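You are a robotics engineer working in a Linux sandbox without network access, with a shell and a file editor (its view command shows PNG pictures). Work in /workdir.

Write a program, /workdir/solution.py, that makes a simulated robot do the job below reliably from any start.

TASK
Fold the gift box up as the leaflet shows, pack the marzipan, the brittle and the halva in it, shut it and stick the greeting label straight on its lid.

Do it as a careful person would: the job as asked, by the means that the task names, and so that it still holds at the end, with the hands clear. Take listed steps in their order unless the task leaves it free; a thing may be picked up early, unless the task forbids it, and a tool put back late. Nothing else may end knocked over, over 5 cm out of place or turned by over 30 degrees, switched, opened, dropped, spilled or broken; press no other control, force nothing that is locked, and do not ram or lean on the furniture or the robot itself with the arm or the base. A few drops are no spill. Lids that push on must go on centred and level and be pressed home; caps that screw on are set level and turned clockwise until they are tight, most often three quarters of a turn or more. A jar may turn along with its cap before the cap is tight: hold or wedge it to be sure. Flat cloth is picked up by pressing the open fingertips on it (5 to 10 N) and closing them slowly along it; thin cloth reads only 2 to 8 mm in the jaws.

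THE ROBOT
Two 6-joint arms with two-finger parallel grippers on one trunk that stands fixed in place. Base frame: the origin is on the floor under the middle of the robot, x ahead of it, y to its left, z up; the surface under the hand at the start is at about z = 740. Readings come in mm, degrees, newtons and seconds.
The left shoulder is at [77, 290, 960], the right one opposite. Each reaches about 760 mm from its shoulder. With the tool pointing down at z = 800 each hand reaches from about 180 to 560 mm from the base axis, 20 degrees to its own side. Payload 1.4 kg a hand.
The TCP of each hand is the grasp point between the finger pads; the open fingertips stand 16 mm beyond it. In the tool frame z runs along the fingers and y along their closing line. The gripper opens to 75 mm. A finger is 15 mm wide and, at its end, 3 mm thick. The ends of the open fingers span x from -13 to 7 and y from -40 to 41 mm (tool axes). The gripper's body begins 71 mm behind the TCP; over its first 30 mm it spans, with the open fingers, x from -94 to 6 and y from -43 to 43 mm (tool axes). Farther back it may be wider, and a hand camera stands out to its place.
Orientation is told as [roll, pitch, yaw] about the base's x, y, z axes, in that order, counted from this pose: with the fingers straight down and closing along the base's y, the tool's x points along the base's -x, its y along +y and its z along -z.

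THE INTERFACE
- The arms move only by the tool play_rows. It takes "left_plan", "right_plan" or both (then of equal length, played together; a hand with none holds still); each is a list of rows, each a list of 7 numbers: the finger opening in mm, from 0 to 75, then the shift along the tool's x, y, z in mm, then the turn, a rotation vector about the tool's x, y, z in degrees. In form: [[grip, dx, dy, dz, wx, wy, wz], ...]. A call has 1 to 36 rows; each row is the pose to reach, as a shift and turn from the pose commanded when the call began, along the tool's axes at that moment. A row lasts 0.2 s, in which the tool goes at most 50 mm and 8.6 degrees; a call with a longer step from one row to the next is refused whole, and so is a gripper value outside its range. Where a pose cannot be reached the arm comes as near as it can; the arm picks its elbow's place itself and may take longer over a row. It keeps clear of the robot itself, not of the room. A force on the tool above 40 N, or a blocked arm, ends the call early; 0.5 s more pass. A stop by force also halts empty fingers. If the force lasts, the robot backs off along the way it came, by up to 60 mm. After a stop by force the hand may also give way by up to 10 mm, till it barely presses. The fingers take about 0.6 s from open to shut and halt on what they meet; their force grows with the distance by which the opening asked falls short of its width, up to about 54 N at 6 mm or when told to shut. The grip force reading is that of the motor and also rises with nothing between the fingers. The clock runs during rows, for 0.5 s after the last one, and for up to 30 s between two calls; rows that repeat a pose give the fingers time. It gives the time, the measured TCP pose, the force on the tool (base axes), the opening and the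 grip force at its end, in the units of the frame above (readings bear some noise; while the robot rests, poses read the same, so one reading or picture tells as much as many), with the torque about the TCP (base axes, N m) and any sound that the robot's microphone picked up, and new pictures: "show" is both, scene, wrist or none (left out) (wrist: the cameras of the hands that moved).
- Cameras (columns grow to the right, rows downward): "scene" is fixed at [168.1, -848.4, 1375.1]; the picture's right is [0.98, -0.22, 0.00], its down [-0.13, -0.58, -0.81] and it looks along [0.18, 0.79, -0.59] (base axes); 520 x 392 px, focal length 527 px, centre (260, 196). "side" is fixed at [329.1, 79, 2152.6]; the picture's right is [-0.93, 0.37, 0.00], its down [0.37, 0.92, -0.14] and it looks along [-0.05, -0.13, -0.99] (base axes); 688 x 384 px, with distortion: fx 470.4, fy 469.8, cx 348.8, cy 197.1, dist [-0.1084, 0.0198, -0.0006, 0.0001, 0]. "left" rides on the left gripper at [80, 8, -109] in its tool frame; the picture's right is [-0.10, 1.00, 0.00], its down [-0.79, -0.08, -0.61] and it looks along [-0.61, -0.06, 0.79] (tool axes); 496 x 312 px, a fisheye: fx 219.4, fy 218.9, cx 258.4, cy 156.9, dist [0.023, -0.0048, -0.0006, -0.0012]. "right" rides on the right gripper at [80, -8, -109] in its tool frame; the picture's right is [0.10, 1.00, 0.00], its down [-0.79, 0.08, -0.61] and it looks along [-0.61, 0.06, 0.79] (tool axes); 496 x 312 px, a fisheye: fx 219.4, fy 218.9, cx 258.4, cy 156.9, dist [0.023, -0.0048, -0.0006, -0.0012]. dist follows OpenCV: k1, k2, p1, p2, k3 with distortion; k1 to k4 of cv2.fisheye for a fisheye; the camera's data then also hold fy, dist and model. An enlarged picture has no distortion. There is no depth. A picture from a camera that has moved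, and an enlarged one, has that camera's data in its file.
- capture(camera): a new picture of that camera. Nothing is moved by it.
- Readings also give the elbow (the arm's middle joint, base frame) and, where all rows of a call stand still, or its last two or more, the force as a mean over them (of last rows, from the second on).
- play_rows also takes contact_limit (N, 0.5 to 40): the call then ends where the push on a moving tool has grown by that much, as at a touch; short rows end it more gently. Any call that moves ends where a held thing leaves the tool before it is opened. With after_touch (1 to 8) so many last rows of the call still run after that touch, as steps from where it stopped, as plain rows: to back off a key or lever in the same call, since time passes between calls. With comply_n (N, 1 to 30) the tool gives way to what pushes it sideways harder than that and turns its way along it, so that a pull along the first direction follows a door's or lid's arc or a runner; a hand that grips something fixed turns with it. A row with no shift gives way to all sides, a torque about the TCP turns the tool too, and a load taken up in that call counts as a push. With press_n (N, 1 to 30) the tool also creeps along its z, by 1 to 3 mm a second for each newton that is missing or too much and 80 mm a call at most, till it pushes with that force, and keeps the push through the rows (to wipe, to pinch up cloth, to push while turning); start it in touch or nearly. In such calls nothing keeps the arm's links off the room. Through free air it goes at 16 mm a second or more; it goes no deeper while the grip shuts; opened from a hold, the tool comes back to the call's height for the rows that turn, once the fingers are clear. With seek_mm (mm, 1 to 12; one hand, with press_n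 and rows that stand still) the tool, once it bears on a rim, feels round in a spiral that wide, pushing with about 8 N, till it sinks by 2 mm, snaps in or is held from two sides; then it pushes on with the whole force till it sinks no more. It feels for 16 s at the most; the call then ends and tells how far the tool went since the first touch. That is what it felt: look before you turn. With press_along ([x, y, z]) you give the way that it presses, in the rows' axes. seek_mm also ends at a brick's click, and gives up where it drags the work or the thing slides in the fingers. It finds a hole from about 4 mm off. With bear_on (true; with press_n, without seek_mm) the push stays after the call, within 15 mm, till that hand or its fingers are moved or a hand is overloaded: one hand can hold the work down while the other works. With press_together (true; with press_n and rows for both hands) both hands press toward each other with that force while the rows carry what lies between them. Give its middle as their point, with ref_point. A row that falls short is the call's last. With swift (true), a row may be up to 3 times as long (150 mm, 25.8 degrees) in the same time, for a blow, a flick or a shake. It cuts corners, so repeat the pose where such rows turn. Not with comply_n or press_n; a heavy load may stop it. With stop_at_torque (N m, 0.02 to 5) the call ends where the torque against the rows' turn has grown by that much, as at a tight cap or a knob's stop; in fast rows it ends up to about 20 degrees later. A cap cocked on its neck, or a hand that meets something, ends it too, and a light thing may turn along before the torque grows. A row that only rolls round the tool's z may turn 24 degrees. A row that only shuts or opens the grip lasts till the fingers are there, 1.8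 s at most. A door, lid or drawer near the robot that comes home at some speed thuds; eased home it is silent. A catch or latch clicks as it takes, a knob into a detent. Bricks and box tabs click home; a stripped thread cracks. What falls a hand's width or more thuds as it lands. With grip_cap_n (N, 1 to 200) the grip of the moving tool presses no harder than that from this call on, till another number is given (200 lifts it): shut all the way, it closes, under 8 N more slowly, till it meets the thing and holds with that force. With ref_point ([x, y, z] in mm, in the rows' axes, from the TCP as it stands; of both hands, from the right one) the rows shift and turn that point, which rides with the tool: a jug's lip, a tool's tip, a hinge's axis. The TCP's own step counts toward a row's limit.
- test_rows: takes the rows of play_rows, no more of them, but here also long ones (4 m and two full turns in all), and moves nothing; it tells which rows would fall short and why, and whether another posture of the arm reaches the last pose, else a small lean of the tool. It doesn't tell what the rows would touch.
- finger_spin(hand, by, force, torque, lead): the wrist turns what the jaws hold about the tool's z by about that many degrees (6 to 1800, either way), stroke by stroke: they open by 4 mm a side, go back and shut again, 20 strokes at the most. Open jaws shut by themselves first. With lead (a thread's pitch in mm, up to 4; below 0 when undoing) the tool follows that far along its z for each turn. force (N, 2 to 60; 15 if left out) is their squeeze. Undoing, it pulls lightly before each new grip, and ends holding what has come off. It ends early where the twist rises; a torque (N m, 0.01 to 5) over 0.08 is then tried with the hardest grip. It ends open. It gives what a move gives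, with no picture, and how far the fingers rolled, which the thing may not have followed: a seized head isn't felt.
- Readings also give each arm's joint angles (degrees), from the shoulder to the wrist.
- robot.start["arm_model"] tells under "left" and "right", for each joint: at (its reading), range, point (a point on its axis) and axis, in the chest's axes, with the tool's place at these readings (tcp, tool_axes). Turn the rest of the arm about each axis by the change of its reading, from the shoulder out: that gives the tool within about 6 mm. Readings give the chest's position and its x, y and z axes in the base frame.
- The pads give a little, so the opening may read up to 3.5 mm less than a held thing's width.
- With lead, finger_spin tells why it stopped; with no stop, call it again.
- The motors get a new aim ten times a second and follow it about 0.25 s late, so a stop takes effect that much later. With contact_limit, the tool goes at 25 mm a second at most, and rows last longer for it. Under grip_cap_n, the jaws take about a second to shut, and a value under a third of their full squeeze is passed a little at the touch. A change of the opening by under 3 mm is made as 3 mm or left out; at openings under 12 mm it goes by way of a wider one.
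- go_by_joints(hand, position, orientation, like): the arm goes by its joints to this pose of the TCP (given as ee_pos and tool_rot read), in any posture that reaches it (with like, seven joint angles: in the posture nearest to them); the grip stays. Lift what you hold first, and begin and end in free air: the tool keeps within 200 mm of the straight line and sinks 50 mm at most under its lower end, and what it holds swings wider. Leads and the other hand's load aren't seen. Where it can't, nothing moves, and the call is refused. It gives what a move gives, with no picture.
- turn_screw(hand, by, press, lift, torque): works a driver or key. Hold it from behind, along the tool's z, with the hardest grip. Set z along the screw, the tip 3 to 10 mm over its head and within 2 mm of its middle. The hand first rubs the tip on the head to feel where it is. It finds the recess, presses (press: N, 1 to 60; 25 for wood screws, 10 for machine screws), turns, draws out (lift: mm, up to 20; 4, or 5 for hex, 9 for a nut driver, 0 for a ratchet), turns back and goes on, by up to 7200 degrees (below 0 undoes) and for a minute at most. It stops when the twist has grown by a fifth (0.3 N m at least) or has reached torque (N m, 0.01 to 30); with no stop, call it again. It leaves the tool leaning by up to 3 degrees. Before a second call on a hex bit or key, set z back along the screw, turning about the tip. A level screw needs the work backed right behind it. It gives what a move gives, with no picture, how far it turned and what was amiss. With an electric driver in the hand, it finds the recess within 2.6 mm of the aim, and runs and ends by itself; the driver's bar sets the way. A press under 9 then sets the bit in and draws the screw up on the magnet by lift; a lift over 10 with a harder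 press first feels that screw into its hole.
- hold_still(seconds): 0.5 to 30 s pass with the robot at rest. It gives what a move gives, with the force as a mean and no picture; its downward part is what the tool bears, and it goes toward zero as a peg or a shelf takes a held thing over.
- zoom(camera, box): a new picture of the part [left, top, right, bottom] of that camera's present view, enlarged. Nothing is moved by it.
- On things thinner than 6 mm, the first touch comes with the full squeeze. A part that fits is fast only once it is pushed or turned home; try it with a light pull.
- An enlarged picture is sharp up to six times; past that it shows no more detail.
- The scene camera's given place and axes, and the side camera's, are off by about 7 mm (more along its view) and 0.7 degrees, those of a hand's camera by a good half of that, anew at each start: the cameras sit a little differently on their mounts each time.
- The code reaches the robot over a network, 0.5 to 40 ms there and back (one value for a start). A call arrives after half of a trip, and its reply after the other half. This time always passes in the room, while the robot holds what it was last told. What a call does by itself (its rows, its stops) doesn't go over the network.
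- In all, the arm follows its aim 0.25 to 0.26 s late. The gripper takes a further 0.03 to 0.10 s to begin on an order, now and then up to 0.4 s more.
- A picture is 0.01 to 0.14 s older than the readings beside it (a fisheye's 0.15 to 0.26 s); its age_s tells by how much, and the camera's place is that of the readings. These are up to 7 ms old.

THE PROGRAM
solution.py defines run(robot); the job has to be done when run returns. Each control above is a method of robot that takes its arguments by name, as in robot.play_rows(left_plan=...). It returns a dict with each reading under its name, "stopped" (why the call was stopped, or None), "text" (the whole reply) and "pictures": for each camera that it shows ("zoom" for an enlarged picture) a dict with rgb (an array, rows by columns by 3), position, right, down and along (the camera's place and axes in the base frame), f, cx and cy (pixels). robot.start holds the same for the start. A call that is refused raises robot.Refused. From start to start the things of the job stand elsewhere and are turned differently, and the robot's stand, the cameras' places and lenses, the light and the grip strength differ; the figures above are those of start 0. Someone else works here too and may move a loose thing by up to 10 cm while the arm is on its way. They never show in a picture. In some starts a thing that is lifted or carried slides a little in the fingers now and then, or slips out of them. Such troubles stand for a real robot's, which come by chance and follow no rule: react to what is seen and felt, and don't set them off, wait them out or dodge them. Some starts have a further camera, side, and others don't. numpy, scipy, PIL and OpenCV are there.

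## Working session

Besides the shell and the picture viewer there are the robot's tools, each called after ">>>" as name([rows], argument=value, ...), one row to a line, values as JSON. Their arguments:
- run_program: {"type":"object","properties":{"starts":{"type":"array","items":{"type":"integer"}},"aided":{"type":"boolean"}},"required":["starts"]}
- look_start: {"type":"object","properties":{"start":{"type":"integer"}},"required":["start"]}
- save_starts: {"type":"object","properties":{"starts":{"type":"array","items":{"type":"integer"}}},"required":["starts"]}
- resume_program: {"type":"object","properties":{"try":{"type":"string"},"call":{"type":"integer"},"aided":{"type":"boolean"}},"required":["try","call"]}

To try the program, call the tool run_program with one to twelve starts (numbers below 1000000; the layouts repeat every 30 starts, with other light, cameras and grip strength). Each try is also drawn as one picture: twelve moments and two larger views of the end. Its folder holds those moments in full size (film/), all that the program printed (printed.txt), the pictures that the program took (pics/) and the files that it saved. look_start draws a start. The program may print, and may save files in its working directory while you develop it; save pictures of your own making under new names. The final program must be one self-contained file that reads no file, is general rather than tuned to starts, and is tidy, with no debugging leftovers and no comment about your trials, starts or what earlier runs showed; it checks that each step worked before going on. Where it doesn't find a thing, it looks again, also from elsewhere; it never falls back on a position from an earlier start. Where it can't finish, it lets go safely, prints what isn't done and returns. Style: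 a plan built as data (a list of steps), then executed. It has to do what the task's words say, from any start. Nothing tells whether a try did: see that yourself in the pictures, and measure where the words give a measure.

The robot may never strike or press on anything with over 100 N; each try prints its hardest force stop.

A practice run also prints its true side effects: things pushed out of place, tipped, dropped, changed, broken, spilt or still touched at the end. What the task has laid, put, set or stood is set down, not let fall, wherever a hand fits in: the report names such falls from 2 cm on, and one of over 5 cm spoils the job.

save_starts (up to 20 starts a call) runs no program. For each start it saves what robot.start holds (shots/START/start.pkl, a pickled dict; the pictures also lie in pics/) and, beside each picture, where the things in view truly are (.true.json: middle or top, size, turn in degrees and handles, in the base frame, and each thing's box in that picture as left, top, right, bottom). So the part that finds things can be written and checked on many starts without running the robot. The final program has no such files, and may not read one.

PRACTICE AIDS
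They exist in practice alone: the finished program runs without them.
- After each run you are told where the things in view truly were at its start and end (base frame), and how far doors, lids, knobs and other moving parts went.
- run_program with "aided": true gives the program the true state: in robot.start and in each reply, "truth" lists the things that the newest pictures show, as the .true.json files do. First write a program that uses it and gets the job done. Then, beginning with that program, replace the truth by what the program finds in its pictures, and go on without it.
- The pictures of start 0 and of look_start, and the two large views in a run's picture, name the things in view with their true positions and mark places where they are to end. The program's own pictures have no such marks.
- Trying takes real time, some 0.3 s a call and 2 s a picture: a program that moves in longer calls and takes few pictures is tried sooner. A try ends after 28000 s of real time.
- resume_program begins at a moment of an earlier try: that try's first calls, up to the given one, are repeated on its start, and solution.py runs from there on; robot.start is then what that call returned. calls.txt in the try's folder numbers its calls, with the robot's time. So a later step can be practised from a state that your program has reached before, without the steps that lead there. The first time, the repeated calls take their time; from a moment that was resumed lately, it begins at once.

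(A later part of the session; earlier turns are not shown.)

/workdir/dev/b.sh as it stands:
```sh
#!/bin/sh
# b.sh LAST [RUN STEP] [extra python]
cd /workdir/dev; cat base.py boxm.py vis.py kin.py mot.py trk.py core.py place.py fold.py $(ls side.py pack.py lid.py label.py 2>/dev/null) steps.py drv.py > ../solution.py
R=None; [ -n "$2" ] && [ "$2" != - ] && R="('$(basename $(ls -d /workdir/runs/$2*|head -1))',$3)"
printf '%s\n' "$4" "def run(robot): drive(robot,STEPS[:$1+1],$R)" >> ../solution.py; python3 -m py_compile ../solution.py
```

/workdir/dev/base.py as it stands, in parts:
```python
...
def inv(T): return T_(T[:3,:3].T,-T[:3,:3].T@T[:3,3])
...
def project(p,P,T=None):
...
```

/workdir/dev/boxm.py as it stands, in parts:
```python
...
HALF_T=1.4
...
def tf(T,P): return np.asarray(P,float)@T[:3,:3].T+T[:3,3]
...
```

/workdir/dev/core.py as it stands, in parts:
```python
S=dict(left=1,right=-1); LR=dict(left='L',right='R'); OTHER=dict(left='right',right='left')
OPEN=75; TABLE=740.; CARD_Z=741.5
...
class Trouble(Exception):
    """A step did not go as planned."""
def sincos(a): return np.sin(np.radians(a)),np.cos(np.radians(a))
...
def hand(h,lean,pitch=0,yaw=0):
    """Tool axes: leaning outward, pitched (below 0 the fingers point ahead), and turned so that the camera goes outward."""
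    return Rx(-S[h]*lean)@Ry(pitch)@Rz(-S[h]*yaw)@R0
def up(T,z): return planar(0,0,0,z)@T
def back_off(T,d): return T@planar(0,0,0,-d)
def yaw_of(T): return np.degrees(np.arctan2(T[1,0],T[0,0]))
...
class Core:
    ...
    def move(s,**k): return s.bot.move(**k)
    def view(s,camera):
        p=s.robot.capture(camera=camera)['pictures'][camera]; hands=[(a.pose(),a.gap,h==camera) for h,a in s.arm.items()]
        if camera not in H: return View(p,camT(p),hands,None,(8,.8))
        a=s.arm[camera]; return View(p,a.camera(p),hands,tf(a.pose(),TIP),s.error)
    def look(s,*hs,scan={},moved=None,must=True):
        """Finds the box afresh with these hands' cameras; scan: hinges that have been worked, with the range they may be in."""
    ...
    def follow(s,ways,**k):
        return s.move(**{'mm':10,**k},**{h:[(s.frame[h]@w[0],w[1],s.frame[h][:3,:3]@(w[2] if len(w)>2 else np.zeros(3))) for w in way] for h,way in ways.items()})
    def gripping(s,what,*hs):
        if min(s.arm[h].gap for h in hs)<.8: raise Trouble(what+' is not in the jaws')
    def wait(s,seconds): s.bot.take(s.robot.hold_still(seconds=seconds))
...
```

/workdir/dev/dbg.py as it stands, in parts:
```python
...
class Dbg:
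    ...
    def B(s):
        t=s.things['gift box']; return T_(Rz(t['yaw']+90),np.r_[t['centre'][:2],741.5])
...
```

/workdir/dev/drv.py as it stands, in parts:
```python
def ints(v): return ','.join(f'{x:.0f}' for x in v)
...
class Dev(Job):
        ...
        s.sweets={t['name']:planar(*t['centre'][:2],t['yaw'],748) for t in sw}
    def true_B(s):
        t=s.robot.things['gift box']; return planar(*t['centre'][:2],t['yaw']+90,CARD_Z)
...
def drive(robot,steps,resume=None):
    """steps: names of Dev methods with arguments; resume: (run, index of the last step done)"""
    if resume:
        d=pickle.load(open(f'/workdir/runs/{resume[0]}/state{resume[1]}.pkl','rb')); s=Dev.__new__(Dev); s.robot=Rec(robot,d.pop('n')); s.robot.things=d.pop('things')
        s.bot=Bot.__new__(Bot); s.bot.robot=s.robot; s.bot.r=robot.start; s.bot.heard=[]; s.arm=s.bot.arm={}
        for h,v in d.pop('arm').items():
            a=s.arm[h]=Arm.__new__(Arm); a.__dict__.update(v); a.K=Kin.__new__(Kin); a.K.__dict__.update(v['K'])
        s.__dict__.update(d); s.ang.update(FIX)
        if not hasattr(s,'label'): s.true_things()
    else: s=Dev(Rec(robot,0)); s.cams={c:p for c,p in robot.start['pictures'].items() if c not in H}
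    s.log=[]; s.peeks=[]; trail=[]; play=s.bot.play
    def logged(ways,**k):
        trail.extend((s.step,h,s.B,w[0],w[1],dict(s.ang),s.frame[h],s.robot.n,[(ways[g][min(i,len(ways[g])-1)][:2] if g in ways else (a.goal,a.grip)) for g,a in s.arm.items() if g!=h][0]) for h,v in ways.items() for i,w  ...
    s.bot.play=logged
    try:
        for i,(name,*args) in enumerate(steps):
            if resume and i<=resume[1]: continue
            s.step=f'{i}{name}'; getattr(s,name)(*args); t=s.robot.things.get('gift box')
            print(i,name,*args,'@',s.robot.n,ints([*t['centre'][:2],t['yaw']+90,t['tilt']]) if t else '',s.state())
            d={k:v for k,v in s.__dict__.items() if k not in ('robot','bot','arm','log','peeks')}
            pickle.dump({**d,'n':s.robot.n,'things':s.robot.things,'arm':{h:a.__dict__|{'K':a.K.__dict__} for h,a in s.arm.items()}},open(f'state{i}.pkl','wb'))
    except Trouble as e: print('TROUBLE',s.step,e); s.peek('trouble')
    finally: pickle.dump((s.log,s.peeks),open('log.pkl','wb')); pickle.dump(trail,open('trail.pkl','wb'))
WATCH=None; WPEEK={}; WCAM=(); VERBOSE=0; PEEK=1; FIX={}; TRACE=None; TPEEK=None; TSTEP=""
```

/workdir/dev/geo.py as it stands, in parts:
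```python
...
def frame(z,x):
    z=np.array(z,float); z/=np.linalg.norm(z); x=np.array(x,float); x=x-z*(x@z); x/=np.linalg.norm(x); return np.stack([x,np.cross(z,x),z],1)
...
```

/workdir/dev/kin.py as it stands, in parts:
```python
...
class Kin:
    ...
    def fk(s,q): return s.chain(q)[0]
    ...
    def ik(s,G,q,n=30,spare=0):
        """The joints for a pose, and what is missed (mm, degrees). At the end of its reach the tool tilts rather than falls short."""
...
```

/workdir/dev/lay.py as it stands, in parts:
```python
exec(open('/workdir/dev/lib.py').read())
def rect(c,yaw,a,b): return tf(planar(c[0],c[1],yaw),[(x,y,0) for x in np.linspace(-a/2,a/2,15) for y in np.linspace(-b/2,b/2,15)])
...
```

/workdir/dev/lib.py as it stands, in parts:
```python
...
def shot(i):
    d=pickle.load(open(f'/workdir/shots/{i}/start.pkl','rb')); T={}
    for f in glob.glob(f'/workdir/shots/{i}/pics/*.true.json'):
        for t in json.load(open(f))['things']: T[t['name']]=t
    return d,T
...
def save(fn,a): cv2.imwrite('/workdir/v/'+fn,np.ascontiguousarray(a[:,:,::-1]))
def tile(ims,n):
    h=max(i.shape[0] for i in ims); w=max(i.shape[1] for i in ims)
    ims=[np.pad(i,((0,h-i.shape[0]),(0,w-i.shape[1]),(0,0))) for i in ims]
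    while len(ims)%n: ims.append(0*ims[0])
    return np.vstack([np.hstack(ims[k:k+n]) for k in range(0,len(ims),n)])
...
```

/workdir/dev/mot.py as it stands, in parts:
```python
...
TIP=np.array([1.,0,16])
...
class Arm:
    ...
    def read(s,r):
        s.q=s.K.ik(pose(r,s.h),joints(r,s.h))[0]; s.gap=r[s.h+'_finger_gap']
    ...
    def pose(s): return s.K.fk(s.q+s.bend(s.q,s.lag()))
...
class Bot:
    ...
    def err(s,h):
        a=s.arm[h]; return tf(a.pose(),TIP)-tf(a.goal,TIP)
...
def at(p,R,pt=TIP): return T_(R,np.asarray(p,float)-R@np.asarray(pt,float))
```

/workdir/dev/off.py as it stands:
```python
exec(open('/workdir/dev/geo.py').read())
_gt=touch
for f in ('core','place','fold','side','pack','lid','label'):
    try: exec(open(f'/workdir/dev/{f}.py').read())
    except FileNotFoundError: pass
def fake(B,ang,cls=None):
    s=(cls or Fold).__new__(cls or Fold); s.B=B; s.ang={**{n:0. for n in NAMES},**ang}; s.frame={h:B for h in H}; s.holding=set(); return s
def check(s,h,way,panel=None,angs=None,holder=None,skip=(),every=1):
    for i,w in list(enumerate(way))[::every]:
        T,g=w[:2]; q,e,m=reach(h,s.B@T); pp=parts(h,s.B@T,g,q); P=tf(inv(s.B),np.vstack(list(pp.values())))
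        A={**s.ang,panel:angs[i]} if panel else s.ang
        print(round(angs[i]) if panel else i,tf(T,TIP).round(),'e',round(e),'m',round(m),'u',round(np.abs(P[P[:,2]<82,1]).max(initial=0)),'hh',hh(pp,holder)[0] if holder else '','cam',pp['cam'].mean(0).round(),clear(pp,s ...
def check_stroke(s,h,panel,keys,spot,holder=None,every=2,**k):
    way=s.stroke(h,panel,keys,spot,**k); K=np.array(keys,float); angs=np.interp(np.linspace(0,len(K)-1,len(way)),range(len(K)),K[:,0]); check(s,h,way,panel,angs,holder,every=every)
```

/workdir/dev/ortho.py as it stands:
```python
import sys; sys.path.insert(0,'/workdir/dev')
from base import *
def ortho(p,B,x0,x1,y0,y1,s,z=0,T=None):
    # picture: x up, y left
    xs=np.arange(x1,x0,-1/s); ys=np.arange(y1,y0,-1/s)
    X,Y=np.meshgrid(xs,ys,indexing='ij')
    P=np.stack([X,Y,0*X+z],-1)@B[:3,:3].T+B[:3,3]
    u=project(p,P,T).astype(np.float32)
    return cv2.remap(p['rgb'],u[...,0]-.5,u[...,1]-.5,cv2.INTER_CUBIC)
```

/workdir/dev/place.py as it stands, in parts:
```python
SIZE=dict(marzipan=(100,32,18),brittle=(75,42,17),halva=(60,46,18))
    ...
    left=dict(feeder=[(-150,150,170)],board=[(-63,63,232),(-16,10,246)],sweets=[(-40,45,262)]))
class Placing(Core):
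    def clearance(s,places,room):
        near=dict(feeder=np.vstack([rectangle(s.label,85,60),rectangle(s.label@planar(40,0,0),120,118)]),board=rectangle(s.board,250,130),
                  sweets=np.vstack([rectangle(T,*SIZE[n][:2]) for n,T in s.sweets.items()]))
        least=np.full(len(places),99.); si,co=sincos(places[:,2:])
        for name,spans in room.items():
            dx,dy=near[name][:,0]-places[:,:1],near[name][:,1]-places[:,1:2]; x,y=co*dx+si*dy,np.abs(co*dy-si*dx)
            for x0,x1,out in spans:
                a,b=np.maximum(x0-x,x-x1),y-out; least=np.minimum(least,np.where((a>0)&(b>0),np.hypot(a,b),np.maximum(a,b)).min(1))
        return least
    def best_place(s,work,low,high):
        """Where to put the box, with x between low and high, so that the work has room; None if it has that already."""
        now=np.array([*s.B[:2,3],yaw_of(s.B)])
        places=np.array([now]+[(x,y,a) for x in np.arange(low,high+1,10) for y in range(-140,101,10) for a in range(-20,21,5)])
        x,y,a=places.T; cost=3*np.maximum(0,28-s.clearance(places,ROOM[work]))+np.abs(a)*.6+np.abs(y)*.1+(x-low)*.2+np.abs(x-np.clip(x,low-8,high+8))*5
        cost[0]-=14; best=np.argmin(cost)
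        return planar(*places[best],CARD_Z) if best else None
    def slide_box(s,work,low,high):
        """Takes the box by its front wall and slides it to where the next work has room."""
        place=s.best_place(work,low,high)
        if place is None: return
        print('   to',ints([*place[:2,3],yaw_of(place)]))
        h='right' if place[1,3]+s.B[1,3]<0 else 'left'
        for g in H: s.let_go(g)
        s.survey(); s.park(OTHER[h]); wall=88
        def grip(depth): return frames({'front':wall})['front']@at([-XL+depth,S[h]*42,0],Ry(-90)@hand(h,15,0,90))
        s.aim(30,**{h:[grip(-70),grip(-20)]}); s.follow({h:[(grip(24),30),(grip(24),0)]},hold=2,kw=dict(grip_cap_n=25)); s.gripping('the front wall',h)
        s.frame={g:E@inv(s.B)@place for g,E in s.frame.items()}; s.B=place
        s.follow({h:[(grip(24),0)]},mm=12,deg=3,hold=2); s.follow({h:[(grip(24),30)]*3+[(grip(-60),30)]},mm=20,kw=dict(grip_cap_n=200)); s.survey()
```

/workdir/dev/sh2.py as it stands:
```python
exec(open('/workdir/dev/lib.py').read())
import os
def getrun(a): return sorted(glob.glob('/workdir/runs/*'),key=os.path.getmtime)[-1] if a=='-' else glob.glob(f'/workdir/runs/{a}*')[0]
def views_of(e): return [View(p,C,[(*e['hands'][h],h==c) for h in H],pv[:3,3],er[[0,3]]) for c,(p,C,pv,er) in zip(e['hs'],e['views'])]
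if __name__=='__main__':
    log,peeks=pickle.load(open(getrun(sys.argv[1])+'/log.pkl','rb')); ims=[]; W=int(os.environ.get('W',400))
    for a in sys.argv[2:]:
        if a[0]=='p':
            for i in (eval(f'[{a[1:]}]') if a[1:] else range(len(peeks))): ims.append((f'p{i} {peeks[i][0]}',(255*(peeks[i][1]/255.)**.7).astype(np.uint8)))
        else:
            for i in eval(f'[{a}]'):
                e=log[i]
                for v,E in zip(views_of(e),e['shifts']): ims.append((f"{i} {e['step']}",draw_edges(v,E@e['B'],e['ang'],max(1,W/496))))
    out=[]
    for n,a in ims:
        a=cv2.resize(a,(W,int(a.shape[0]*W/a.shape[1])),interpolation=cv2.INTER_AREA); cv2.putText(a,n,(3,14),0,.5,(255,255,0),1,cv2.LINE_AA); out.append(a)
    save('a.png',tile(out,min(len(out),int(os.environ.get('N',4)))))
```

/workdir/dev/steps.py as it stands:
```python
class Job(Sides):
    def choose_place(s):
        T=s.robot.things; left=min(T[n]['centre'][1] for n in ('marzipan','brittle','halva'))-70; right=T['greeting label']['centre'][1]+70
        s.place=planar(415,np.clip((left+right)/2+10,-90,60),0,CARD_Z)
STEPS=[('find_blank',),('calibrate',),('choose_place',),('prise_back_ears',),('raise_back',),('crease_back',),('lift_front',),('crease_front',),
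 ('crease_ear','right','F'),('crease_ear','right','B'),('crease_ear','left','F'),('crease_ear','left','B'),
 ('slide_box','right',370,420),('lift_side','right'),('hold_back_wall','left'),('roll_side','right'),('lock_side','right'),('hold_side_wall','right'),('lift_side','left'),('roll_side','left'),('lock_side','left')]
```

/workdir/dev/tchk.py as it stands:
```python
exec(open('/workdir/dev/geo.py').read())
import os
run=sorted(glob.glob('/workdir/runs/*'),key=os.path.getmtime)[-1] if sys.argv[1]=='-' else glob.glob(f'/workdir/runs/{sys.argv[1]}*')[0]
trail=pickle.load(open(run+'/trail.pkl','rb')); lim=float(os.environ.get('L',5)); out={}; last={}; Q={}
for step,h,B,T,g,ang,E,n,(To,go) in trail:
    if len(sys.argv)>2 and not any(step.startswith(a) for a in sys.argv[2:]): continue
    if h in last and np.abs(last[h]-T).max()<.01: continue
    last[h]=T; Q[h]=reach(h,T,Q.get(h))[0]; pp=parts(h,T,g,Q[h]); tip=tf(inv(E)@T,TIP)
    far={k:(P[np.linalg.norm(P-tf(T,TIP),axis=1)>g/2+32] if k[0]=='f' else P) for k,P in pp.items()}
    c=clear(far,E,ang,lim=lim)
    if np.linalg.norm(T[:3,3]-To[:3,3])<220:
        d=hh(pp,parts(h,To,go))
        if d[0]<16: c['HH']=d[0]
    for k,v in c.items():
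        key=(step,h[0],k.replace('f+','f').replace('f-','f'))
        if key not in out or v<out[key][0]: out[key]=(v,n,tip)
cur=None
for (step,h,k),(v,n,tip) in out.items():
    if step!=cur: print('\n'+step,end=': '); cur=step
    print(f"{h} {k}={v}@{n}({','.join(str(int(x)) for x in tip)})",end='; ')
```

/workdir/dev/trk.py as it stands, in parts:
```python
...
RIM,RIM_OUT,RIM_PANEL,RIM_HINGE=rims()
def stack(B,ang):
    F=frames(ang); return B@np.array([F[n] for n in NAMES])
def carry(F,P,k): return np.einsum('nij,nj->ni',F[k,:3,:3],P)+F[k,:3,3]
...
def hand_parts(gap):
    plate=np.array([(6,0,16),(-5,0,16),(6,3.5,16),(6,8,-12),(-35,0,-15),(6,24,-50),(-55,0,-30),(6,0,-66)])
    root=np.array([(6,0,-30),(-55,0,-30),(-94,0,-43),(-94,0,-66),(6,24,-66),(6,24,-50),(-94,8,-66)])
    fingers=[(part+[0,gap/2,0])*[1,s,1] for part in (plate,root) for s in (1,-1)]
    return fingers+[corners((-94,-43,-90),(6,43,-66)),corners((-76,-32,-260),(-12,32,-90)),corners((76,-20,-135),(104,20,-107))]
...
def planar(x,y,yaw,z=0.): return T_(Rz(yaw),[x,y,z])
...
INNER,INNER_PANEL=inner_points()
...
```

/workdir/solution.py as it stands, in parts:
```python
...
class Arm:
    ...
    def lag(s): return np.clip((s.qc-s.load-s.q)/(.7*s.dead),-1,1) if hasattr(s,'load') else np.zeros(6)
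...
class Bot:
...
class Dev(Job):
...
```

View /workdir/v/a.png

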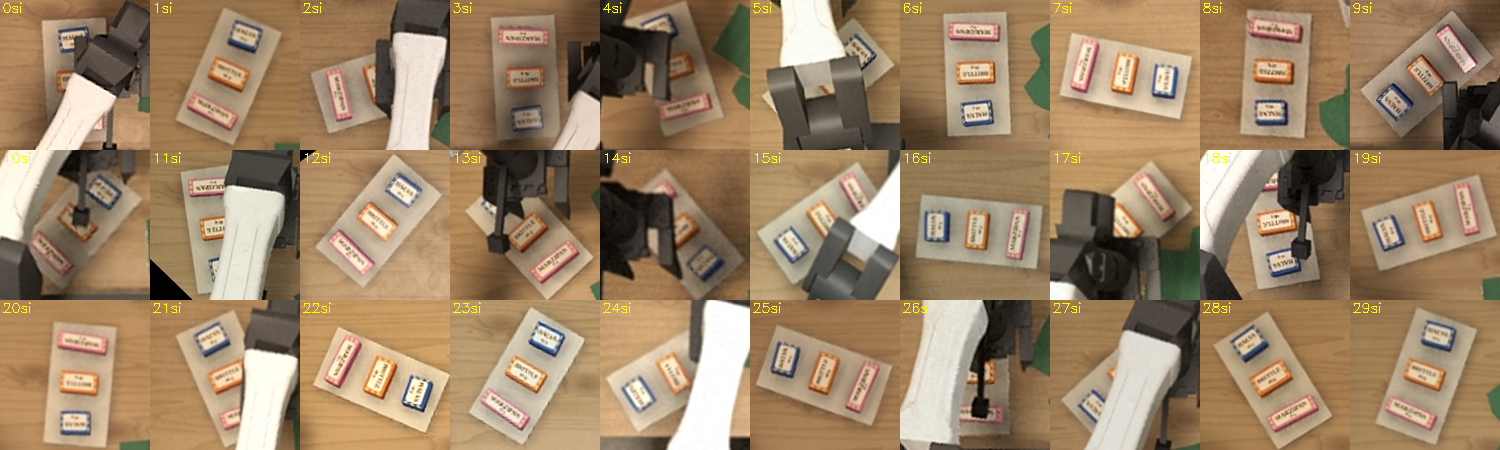

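```bash
cd /workdir; cat > dev/nav.py <<'E'
def hand_cloud(gap):
    pairs=[(part[:,None]+part[None]).reshape(-1,3)/2 for part in hand_parts(gap)]
    wrist=[(-44+60*c,60*si,z) for si,c in zip(*sincos(np.arange(0,360,45))) for z in (-165,-220)]
    return np.unique(np.vstack(pairs+[wrist,np.linspace((0,0,-125),(70,0,-122),4)]).round(),axis=0)
def slab(T,length,width): return tf(T,[(x,y,0) for x in np.linspace(-length/2,length/2,int(length/18)+2) for y in np.linspace(-width/2,width/2,int(width/18)+2)])
class Travel(Core):
    def obstacles(s):
        """Points on top of everything that stands on the table."""
        F=stack(s.B,s.ang); P=[carry(F,RIM[::5],RIM_PANEL[::5]),carry(F,INNER,INNER_PANEL)]
        P+=[slab(up(T,SIZE[n][2]),*SIZE[n][:2]) for n,T in s.sweets.items()]
        return np.vstack(P+[slab(s.label@planar(40,0,0),120,118),slab(s.label,85,60)])
    def room(s,poses,gap,load=()):
        """The least clearance of the hand, and of what it carries, in these poses."""
        tops=s.obstacles(); cloud=np.vstack([hand_cloud(gap),*load]); least=[]
        for T in poses:
            P=tf(T,cloud); P=P[P[:,2]<tops[:,2].max()+40]; near=tops[np.linalg.norm(tops[:,:2]-T[:2,3],axis=1)<300]
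            d=P[:,None]-near; d[...,2]=np.maximum(d[...,2],0)
            trunk=np.linalg.norm(np.maximum(0,[P[:,0]-105,np.abs(P[:,1])-215,P[:,2]-885]),axis=0) if 0 else P[:0,0]
            least.append(min(np.sqrt((d*d).sum(2).min(initial=1600)),(P[:,2]-TABLE+15).min(initial=40)))
        return np.array(least)
    def posture(s,h,T):
        a=s.arm[h]; bearing=np.degrees(np.arctan2(S[h]*T[1,3]-300,T[0,3]-60))
        return min((a.K.ik(T,[15-bearing,45,75,50,90,roll],50,3.5) for roll in (-50,50)),key=lambda t:t[1])
    def travel(s,h,goal,grip=None,load=(),mm=35):
        """Goes to a pose by the lowest way that is clear of the things on the table, turning the joints evenly."""
        a=s.arm[h]; grip=a.grip if grip is None else grip; ways=[]
        def raised(T,z): return up(T,max(0,z-tf(T,TIP)[2]))
        for z in (0,830,880,930,1010):
            for beside in ([],[s.B@at([-50,S[h]*240,95],hand(h,0,-20))]):
                stops=[a.goal]+[raised(T,z) for T in [a.goal]+beside+[goal]]+[goal]; qs=[s.posture(h,T)[0] for T in stops]
                way=[a.K.fk(q) for p,n in zip(qs,qs[1:]) for q in np.linspace(p,n,int(np.abs(n-p).max()/5)+2)[1:] if np.abs(n-p).max()>.1]
                room=s.room([a.goal]+way+[goal],max(grip,a.gap),load); ends=np.minimum(np.linalg.norm([T[:3,3]-a.goal[:3,3] for T in [a.goal]+way+[goal]],axis=1)/4+room[0],
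                     np.linalg.norm([T[:3,3]-goal[:3,3] for T in [a.goal]+way+[goal]],axis=1)/4+room[-1])
                ways.append(((room-np.minimum(22,.7*ends)).min(),way))
                if ways[-1][0]>=0: break
            if ways[-1][0]>=0: break
        margin,way=max(ways,key=lambda w:w[0])
        if margin<0: print('   tight way',h,round(margin))
        s.move(mm=mm,deg=8,hold=2,**{h:[(T,grip) for T in way[:-1]+[goal]]})
E
cat > dev/pack.py <<'E'
SLOT=dict(halva=(49,-13),marzipan=(-2,0),brittle=(-51,13))
class Pack(Sides):
    def sweet_grip(s,name):
        """The best way for the left hand to take a sweet by its long sides, in the sweet's frame."""
        options=[]
        for turn in (0,180):
            for pitch in (-32,-22,-42):
                for lean in (0,-7,7,-13,13):
                    G=planar(0,0,turn)@at([0,0,3.5+abs(lean)*.35],hand('left',lean,pitch)); T=s.sweets[name]@G
                    miss=max(s.posture('left',up(T,z))[1] for z in (0,60))
                    cost=abs(lean)+abs(pitch+32)*.8+miss*25+3*max(0,25-s.room([up(T,40)],60)[0])+.4*max(0,170-tf(T,[100,0,-120])[0])
                    options.append((cost,len(options),G))
                    if miss<.5: break
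        print('   grip',ints([c for c,_,_ in sorted(options)[:3]]))
        return min(options)[2]
    def pack(s,name):
        h='left'; length,width,height=SIZE[name]; y,lean=SLOT[name]
        G=s.sweet_grip(name); gap=min(OPEN,width+28); T=s.sweets[name]@G
        s.travel(h,up(T,70),gap); s.view(h)
        s.move(mm=15,hold=2,**{h:[(up(T,30),gap)]}); s.view(h)
        s.move(mm=10,hold=2,**{h:[(T,gap)]}); print('   err',ints(s.bot.err(h)))
        s.move(hold=5,kw=dict(grip_cap_n=4.5),**{h:[(T,0)]}); print('   gap',s.arm[h].gap,s.bot.r['left_grip_force'])
        if abs(s.arm[h].gap-width)>6: raise Trouble('the %s is not in the jaws'%name)
        G=inv(s.sweets.pop(name))@s.arm[h].pose(); G[1,3]=T[1,3]*0+0; s.bot.carrying=True; load=[slab(inv(G),length,width)]
        s.move(mm=12,**{h:[(up(T,35),0)]}); s.view(h)
        P=at([2,y,HALF_T+tf(G,TIP)[2]+abs(lean)*.4],hand(h,lean,-32))
        s.travel(h,s.frame[h]@up(P,85),0,load,mm=25); s.look(h,must=False)
        s.follow({h:[(up(P,40),0),(up(P,12),0)]},hold=2); print('   err',ints(s.bot.err(h)))
        s.follow({h:[(P,0)]},mm=5,hold=2); s.bot.carrying=False; s.wait(.5)
        opened=s.arm[h].gap+7; s.follow({h:[(P,opened)]},hold=3); s.follow({h:[(back_off(P,25),opened),(up(back_off(P,50),50),opened)]},mm=15,hold=2); s.view(h)
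        t=s.robot.things[name]; D=inv(s.frame[h])@planar(*t['centre'][:2],t['yaw'],t['centre'][2]); print('   lies',ints([*D[:3,3],yaw_of(D),t['tilt']]))
E
sed -i 's/class Placing(Core)/class Placing(Travel)/' dev/place.py
sed -i 's/core.py place.py/core.py nav.py place.py/' dev/b.sh
sed -i "s/('core','place'/('core','nav','place'/" dev/off.py
python3 - <<'E'
s=open('/workdir/dev/steps.py').read()
s=s.replace("class Job(Sides)","class Job(Pack)").replace("('lock_side','left')]","('lock_side','left'),\n ('park','right'),('pack','halva'),('pack','brittle'),('pack','marzipan')]")
open('/workdir/dev/steps.py','w').write(s)
s=open('/workdir/dev/drv.py').read()
s=s.replace("    def true_B(s):","    def view(s,camera):\n        v=super().view(camera); s.views.append((s.step,camera,v.p,v.C,{h:(a.pose(),a.gap) for h,a in s.arm.items()},dict(s.robot.things))); return v\n    def true_B(s):")
s=s.replace("'log','peeks')}","'log','peeks','views')}").replace("s.log=[]; s.peeks=[];","s.log=[]; s.peeks=[]; s.views=[];").replace("pickle.dump(trail,","pickle.dump(s.views,open('views.pkl','wb')); pickle.dump(trail,")
open('/workdir/dev/drv.py','w').write(s)
E
dev/b.sh 24 077 20 "WATCH=(); WPEEK=dict(cam='side',size=130,at=(0,0,40))"
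```

```text
(no output)
```

>>> resume_program(try="077_start7", call=367, aided=true)

```text
start 7: the program crashed; ended at 541 s after 0 calls; force stops 0; side effects: none; picture: runs/078_start7/film.png
truly, at the start (base frame, mm): gift box middle [317.0, -31.0, 741.0], turned -97.0 degrees; marzipan middle [570.0, 432.0, 757.0], turned 165.0 degrees; gift box inside top [321.0, -31.0, 743.0], turned -97.0 degrees; brittle middle [555.0, 351.0, 756.0], turned 169.0 degrees; halva middle [539.0, 271.0, 757.0], turned 173.0 degrees; greeting label middle [469.0, -362.0, 815.0], turned -106.0 degrees; gift box front wall middle [225.0, -19.0, 741.0], turned to 0.0 degrees (shut 90.0, open 0.0); gift box right front ear middle [211.0, -140.0, 741.0], turned to -0.0 degrees (shut 90.0, open 0.0); gift box right outer wall middle [301.0, -160.0, 741.0], turned to 0.0 degrees (shut 90.0, open 0.0); gift box right wall top middle [296.0, -194.0, 741.0], turned to 0.0 degrees (shut 90.0, open 0.0); gift box back wall middle [410.0, -43.0, 741.0], turned to -0.0 degrees (shut 90.0, open 0.0); gift box right back ear middle [393.0, -164.0, 741.0], turned to 0.0 degrees (shut 90.0, open 0.0); gift box left front ear middle [242.0, 102.0, 741.0], turned to -0.0 degrees (shut 90.0, open 0.0); gift box right inner wall middle [292.0, -228.0, 741.0], turned to 0.0 degrees (shut 90.0, open 0.0); gift box left outer wall middle [334.0, 98.0, 741.0], turned to 0.0 degrees (shut 90.0, open 0.0); gift box left wall top middle [339.0, 133.0, 741.0], turned to 0.0 degrees (shut 90.0, open 0.0)
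truly, at the end (base frame, mm): gift box middle [365.0, 8.0, 741.0], turned -88.0 degrees; marzipan middle [570.0, 432.0, 757.0], turned 165.0 degrees; gift box inside top [369.0, 8.0, 743.0], turned -88.0 degrees; brittle middle [555.0, 351.0, 756.0], turned 169.0 degrees; halva middle [539.0, 271.0, 757.0], turned 173.0 degrees; greeting label middle [469.0, -362.0, 815.0], turned -106.0 degrees; gift box left lid wing middle [424.0, 121.0, 865.0], turned to -0.2 degrees (shut 90.0, open 0.0); gift box right lid wing middle [433.0, -100.0, 865.0], turned to -1.0 degrees (shut 90.0, open 0.0); gift box left wall top middle [361.0, 103.0, 804.0], turned to 93.4 degrees (shut 90.0, open 0.0); gift box right wall top middle [369.0, -87.0, 805.0], turned to 84.6 degrees (shut 90.0, open 0.0); gift box left outer wall middle [361.0, 106.0, 773.0], turned to 89.6 degrees (shut 90.0, open 0.0); gift box left front ear middle [326.0, 101.0, 772.0], turned to 89.5 degrees (shut 90.0, open 0.0); gift box left inner wall middle [361.0, 99.0, 773.0], turned to 85.9 degrees (shut 90.0, open 0.0); gift box tuck flap middle [430.0, 11.0, 952.0], turned to -0.0 degrees (shut 90.0, open 0.0); gift box right outer wall middle [369.0, -91.0, 773.0], turned to 89.6 degrees (shut 90.0, open 0.0); gift box right front ear middle [335.0, -89.0, 772.0], turned to 89.5 degrees (shut 90.0, open 0.0)
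truly, parts that move: gift box front wall turns from 90 (shut) to 0 (open) degrees: 0 at the start, 0 to 89.3 on the way, 89.3 at the end; gift box right front ear turns from 90 (shut) to 0 (open) degrees: -0 at the start, -0 to 89.6 on the way, 89.5 at the end; gift box right outer wall turns from 90 (shut) to 0 (open) degrees: 0 at the start, 0 to 89.8 on the way, 89.6 at the end; gift box right wall top turns from 90 (shut) to 0 (open) degrees: 0 at the start, 0 to 86.2 on the way, 84.6 at the end; gift box back wall turns from 90 (shut) to 0 (open) degrees: -0 at the start, -0 to 89.2 on the way, 89.2 at the end; gift box right back ear turns from 90 (shut) to 0 (open) degrees: 0 at the start, 0 to 0 on the way, 0 at the end; gift box left front ear turns from 90 (shut) to 0 (open) degrees: -0 at the start, -0 to 90 on the way, 89.5 at the end; gift box right inner wall turns from 90 (shut) to 0 (open) degrees: 0 at the start, 0 to 94.7 on the way, 94.7 at the end
Traceback (most recent call last):
  File "solution.py", line 720, in <module>
    class Pack(Sides):
               ^^^^^
NameError: name 'Sides' is not defined. Did you mean: 'SIDES'?
```

```bash
cd /workdir; sed -i 's/\$(ls side.py pack.py lid.py label.py 2>\/dev\/null)/side.py pack.py $(ls -U lid.py label.py 2>\/dev\/null)/' dev/b.sh
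python3 - <<'E'
s=open('/workdir/dev/core.py').read()
s=s.replace("    def gripping(s,what,*hs):\n        if min(s.arm[h].gap for h in hs)<.8: raise Trouble(what+' is not in the jaws')","    def expect(s,ok,otherwise):\n        if not ok: raise Trouble(otherwise)\n    def gripping(s,what,*hs): s.expect(min(s.arm[h].gap for h in hs)>.8,what+' is not in the jaws')")
open('/workdir/dev/core.py','w').write(s)
s=open('/workdir/dev/pack.py').read()
s=s.replace("if abs(s.arm[h].gap-width)>6: raise Trouble('the %s is not in the jaws'%name)","s.expect(abs(s.arm[h].gap-width)<6,'the %s is not in the jaws'%name)")
open('/workdir/dev/pack.py','w').write(s)
E
cat > dev/dry.py <<'E'
"""dry run of solution.py (a resumed build) on an ideal robot; leaves a trail in runs/dry"""
import os,sys,collections
os.makedirs('/workdir/runs/dry',exist_ok=True); os.chdir('/workdir/runs/dry'); exec(open('/workdir/solution.py').read())
class Mock:
    class Refused(Exception): pass
    start={}
    def __getattr__(s,n): return lambda **k: collections.defaultdict(float,stopped=None)
def take(s,r):
    s.r=r; return r
_play=Bot.play
def play(s,ways,**k):
    r=_play(s,ways,**k)
    for h in ways: a=s.arm[h]; a.q=a.qc-a.load-a.dead*a.lag()*.7; a.gap=max(a.grip,3)
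    return r
Bot.take=take; Bot.play=play
Dev.look=Dev.view=Dev.peek=Dev.expect=Dev.wait=lambda *a,**k:None
TRACE=None; exec(os.environ.get('X','')); run(Mock())
E
dev/b.sh 24 077 20 "WATCH=(); WPEEK=dict(cam='side',size=130,at=(0,0,40))"; time python3 dev/dry.py | cut -c1-100; L=8 python3 dev/tchk.py dry
```

```text
21 park right @ 368 365,8,2,0 FRONT=89 BACK=89 OUTERL=89 TOPL=86 INNERL=92 EARFL=90 EARBL=90 OUTERR=
   grip 2,8,12
   err -2,-1,-4
   gap 3 0.0
   tight way left -4
   err -3,-1,-3
   lies 173,265,15,171,0
22 pack halva @ 379 365,8,2,0 FRONT=89 BACK=89 OUTERL=89 TOPL=86 INNERL=92 EARFL=90 EARBL=90 OUTERR=
   grip 0,8,8
   err -2,-1,-4
   gap 3 0.0
   tight way left -4
   err -4,-1,-4
   lies 191,344,13,167,0
23 pack brittle @ 390 365,8,2,0 FRONT=89 BACK=89 OUTERL=89 TOPL=86 INNERL=92 EARFL=90 EARBL=90 OUTER
   grip 0,8,8
   err -2,-1,-4
   gap 3 0.0
   tight way left -8
   err -4,-1,-3
   lies 209,425,14,163,0
24 pack marzipan @ 402 365,8,2,0 FRONT=89 BACK=89 OUTERL=89 TOPL=86 INNERL=92 EARFL=90 EARBL=90 OUTE
real	0m8.675s
user	0m8.635s
sys	0m0.189s
```

>>> resume_program(try="077_start7", call=367, aided=true)

```text
start 7: the program ran to its end; ended at 649 s after 62 calls; force stops 0; side effects: none; picture: runs/079_start7/film.png
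truly, at the start (base frame, mm): gift box middle [317.0, -31.0, 741.0], turned -97.0 degrees; marzipan middle [570.0, 432.0, 757.0], turned 165.0 degrees; gift box inside top [321.0, -31.0, 743.0], turned -97.0 degrees; brittle middle [555.0, 351.0, 756.0], turned 169.0 degrees; halva middle [539.0, 271.0, 757.0], turned 173.0 degrees; greeting label middle [469.0, -362.0, 815.0], turned -106.0 degrees; gift box front wall middle [225.0, -19.0, 741.0], turned to 0.0 degrees (shut 90.0, open 0.0); gift box right front ear middle [211.0, -140.0, 741.0], turned to -0.0 degrees (shut 90.0, open 0.0); gift box right outer wall middle [301.0, -160.0, 741.0], turned to 0.0 degrees (shut 90.0, open 0.0); gift box right wall top middle [296.0, -194.0, 741.0], turned to 0.0 degrees (shut 90.0, open 0.0); gift box back wall middle [410.0, -43.0, 741.0], turned to -0.0 degrees (shut 90.0, open 0.0); gift box right back ear middle [393.0, -164.0, 741.0], turned to 0.0 degrees (shut 90.0, open 0.0); gift box left front ear middle [242.0, 102.0, 741.0], turned to -0.0 degrees (shut 90.0, open 0.0); gift box right inner wall middle [292.0, -228.0, 741.0], turned to 0.0 degrees (shut 90.0, open 0.0); gift box left outer wall middle [334.0, 98.0, 741.0], turned to 0.0 degrees (shut 90.0, open 0.0); gift box left wall top middle [339.0, 133.0, 741.0], turned to 0.0 degrees (shut 90.0, open 0.0)
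truly, at the end (base frame, mm): gift box middle [368.0, -20.0, 741.0], turned -96.0 degrees; marzipan middle [380.0, 10.0, 770.0], turned -177.0 degrees; gift box inside top [372.0, -20.0, 743.0], turned -96.0 degrees; brittle middle [372.0, -70.0, 751.0], turned 172.0 degrees; halva middle [390.0, 30.0, 752.0], turned 172.0 degrees; greeting label middle [469.0, -362.0, 815.0], turned -106.0 degrees; gift box front wall middle [306.0, -13.0, 773.0], turned to 89.4 degrees (shut 90.0, open 0.0); gift box left wall top middle [378.0, 75.0, 804.0], turned to 93.4 degrees (shut 90.0, open 0.0); gift box lid middle [431.0, -27.0, 864.0], turned to -0.9 degrees (shut 90.0, open 0.0); gift box left inner wall middle [378.0, 71.0, 773.0], turned to 86.0 degrees (shut 90.0, open 0.0); gift box left outer wall middle [379.0, 78.0, 773.0], turned to 89.6 degrees (shut 90.0, open 0.0); gift box back wall middle [429.0, -26.0, 773.0], turned to 89.3 degrees (shut 90.0, open 0.0); gift box right wall top middle [357.0, -114.0, 805.0], turned to 84.6 degrees (shut 90.0, open 0.0); gift box left lid wing middle [444.0, 83.0, 865.0], turned to -0.2 degrees (shut 90.0, open 0.0); gift box right lid wing middle [420.0, -136.0, 865.0], turned to -0.9 degrees (shut 90.0, open 0.0); gift box right front ear middle [323.0, -110.0, 772.0], turned to 89.5 degrees (shut 90.0, open 0.0)
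truly, parts that move: gift box front wall turns from 90 (shut) to 0 (open) degrees: 0 at the start, 0 to 89.4 on the way, 89.4 at the end; gift box right front ear turns from 90 (shut) to 0 (open) degrees: -0 at the start, -0 to 89.5 on the way, 89.5 at the end; gift box right outer wall turns from 90 (shut) to 0 (open) degrees: 0 at the start, 0 to 89.6 on the way, 89.6 at the end; gift box right wall top turns from 90 (shut) to 0 (open) degrees: 0 at the start, 0 to 84.6 on the way, 84.6 at the end; gift box back wall turns from 90 (shut) to 0 (open) degrees: -0 at the start, -0 to 89.3 on the way, 89.3 at the end; gift box right back ear turns from 90 (shut) to 0 (open) degrees: 0 at the start, 0 to 0 on the way, 0 at the end; gift box left front ear turns from 90 (shut) to 0 (open) degrees: -0 at the start, -0 to -0 on the way, -0 at the end; gift box right inner wall turns from 90 (shut) to 0 (open) degrees: 0 at the start, 0 to 94.7 on the way, 94.7 at the end
21 park right @ 368 365,8,2,0 FRONT=89 BACK=89 EARFL=90 EARBL=90 EARFR=90 EARBR=90 innerL=86 innerR=95 outerL=90 outerR=90 topL=93 topR=85
   grip 2,8,12
   err -3,-0,0
   gap 51.3 0.0
   tight way left -5
  look#0 l 542 0.88 d9,-7,-0 topL=86(93) innerL=91(86) innerR=89(95)
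   err -5,3,-3
   held 365,8,2   e-3,1,-1 e-1,-1,0
   lies 2,58,7,179,0
22 pack halva @ 388 365,8,2,0 EARFL=90 EARBL=90 OUTERR=91 EARFR=90 EARBR=90 back=89 front=89 innerL=86 innerR=95 outerL=90 topL=93 topR=85
   grip 0,8,8
   err -2,1,0
   gap 45.2 0.1
   tight way left -8
  look#1 l 478 0.78 d8,-7,-0 innerR=89(95) topL=88(93) innerL=91(86)
   err -5,4,-4
   held 365,8,2   e-4,4,-3 e-1,-1,2
   lies 3,-41,5,179,0
23 pack brittle @ 408 365,8,2,0 OUTERL=92 INNERL=91 EARFL=90 EARBL=90 EARBR=90 back=89 earFR=90 front=89 innerR=95 outerR=90 topL=93 topR=85
   grip 0,8,8
   err -2,0,1
   gap 36.0 0.0
   tight way left -17
  look#2 l 218 0.27 d12,12,0 topL=88(93) innerL=91(86) innerR=89(95)
   err -6,5,4
   held 366,-19,-6   e-5,4,14 e-2,-1,3
   lies 8,9,24,-179,0
24 pack marzipan @ 429 368,-20,-6,0 EARFL=90 EARBL=90 OUTERR=90 INNERR=89 EARBR=90 back=89 earFR=90 front=89 innerL=86 outerL=90 topL=93 topR=85
```

```bash
cd /workdir; cat > dev/vv.py <<'E'
exec(open('/workdir/dev/sh2.py').read().split("if __name__")[0])
V=pickle.load(open(getrun(sys.argv[1])+'/views.pkl','rb')); W=int(os.environ.get('W',400))
ims=[cv2.putText(cv2.resize(V[i][2]['rgb'],(W,W*V[i][2]['rgb'].shape[0]//V[i][2]['rgb'].shape[1]),interpolation=cv2.INTER_AREA),f'{i} {V[i][0]}',(3,14),0,.5,(255,255,0),1,cv2.LINE_AA) for i in (eval(f'[{sys.argv[2]}]') if len(sys.argv)>2 else range(len(V)))]
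save('a.png',tile(ims,min(len(ims),int(os.environ.get('N',4)))))
E
N=4 W=380 python3 dev/vv.py 079 0,1,2,3,4,10,13,14
```

```text
(no output)
```

View /workdir/v/a.png

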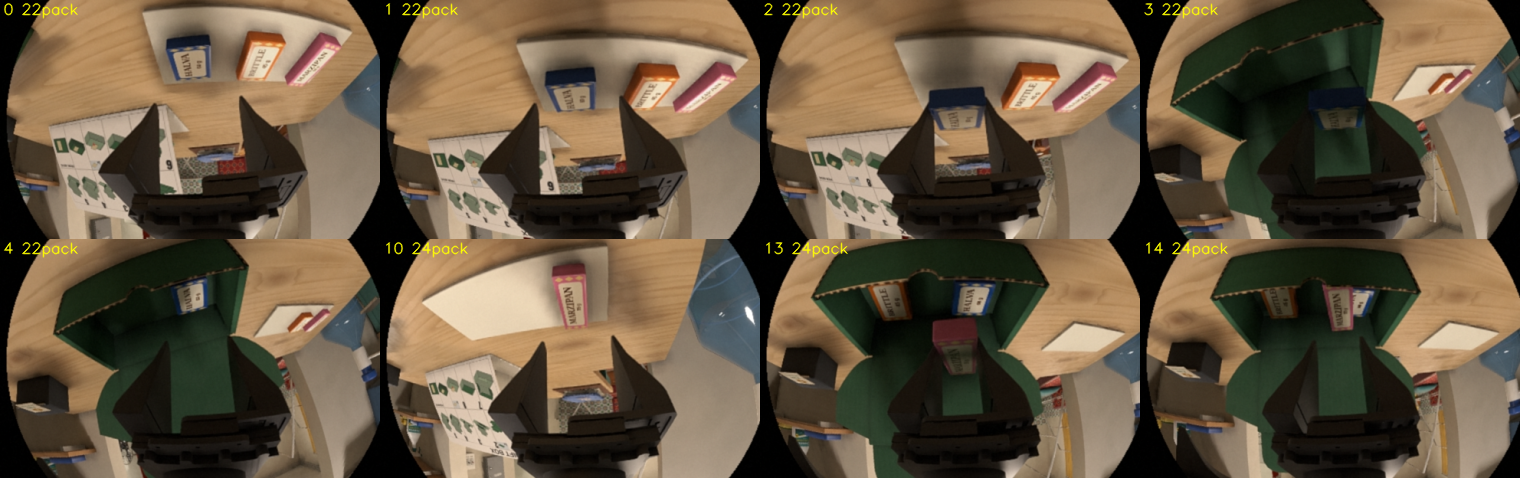

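```bash
cd /workdir; cat > /tmp/a.py <<'E'
exec(open('/workdir/dev/lib.py').read())
SIZE=dict(marzipan=(100,32,18),brittle=(75,42,17),halva=(60,46,18))
img=np.full((500,700,3),255,np.uint8); col=dict(marzipan=(255,0,200),brittle=(255,120,0),halva=(0,0,255),table=(0,150,0),board=(0,0,0))
def dot(rgb,c):
    a=np.log((rgb[:,0]+6)/(rgb[:,1]+6)); b=np.log((rgb[:,2]+6)/(rgb[:,1]+6))
    for x,y in zip(a,b): cv2.circle(img,(int(250+x*250),int(250-y*200)),1,c,-1)
for i in range(30):
    d,T=shot(i)
    for cam,p in d['pictures'].items():
        tr={t['name']:t for t in json.load(open(f'/workdir/shots/{i}/pics/000_{cam}.true.json'))['things']}
        a=cv2.GaussianBlur(p['rgb'].astype(np.float32),(0,0),.7)
        for n in SIZE:
            if n in tr:
                l,t,r,b=[int(v) for v in tr[n]['box']]; c=a[max(t,0):b,max(l,0):r].reshape(-1,3)+6
                if len(c)<60: continue
                k={'marzipan':c[:,0]*c[:,2]/c[:,1]**2,'brittle':c[:,0]/c[:,2],'halva':c[:,2]/c[:,0]}[n]
                dot(np.median(c[np.argsort(-k)[:len(c)//10]],0)[None]-6,col[n])
        if cam=='side':
            u=project(p,np.c_[np.random.uniform(300,500,6),np.random.uniform(-650,-560,6),np.full(6,740)]).astype(int); dot(a[u[:,1].clip(0,383),u[:,0].clip(0,687)],col['table'])
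        if cam=='scene':
            u=project(p,np.c_[np.random.uniform(300,400,6),np.random.uniform(-280,-250,6),np.full(6,740)]).astype(int); dot(a[u[:,1].clip(0,383),u[:,0].clip(0,500)],col['table'])
cv2.line(img,(250,0),(250,500),(128,128,128)); cv2.line(img,(0,250),(700,250),(128,128,128))
for k in (-.5,.5,1,1.5): cv2.putText(img,str(k),(int(250+k*250),262),0,.4,(0,0,0)); cv2.putText(img,str(k),(252,int(250-k*200)),0,.4,(0,0,0))
ims=[shot(i)[0]['pictures']['scene']['rgb'] for i in (2,9,13,22)]
save('a.png',np.hstack([img,cv2.resize(tile(ims,2),(664,500),interpolation=cv2.INTER_AREA)]))
E
python3 /tmp/a.py
```

```text
Traceback (most recent call last):
  File "/tmp/a.py", line 14, in <module>
    l,t,r,b=[int(v) for v in tr[n]['box']]; c=a[max(t,0):b,max(l,0):r].reshape(-1,3)+6
                             ~~~~~^^^^^^^
KeyError: 'box'
```

View /workdir/v/a.png

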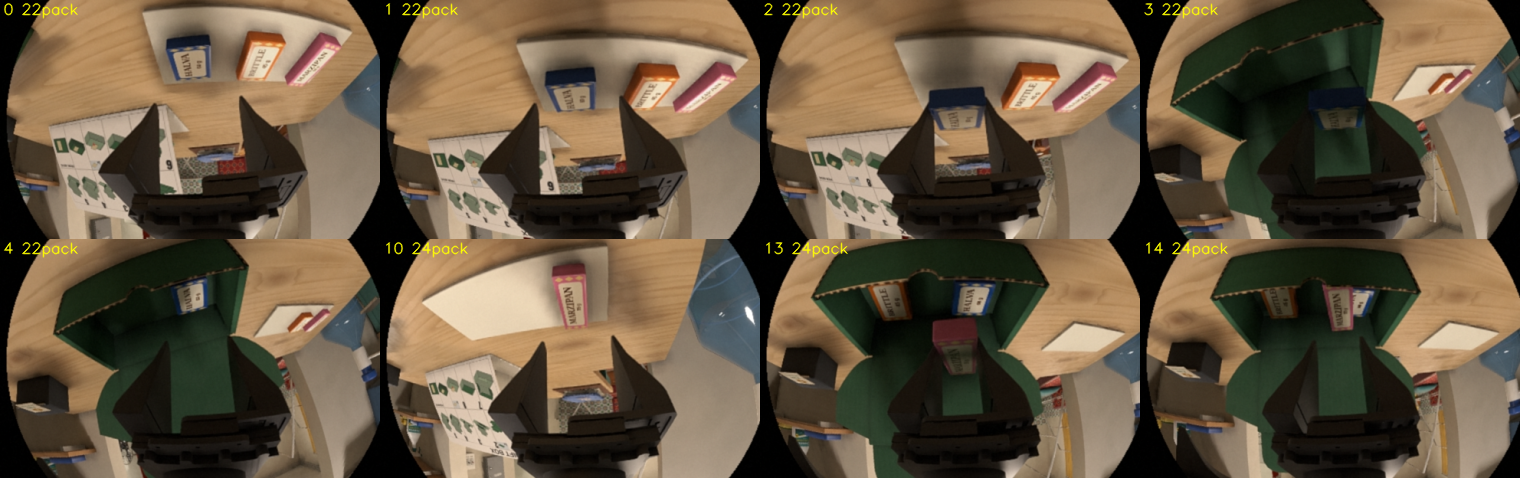

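```bash
cd /workdir; sed -i "s/if n in tr:/if n in tr and 'box' in tr[n]:/" /tmp/a.py; python3 /tmp/a.py
```

```text
(no output)
```

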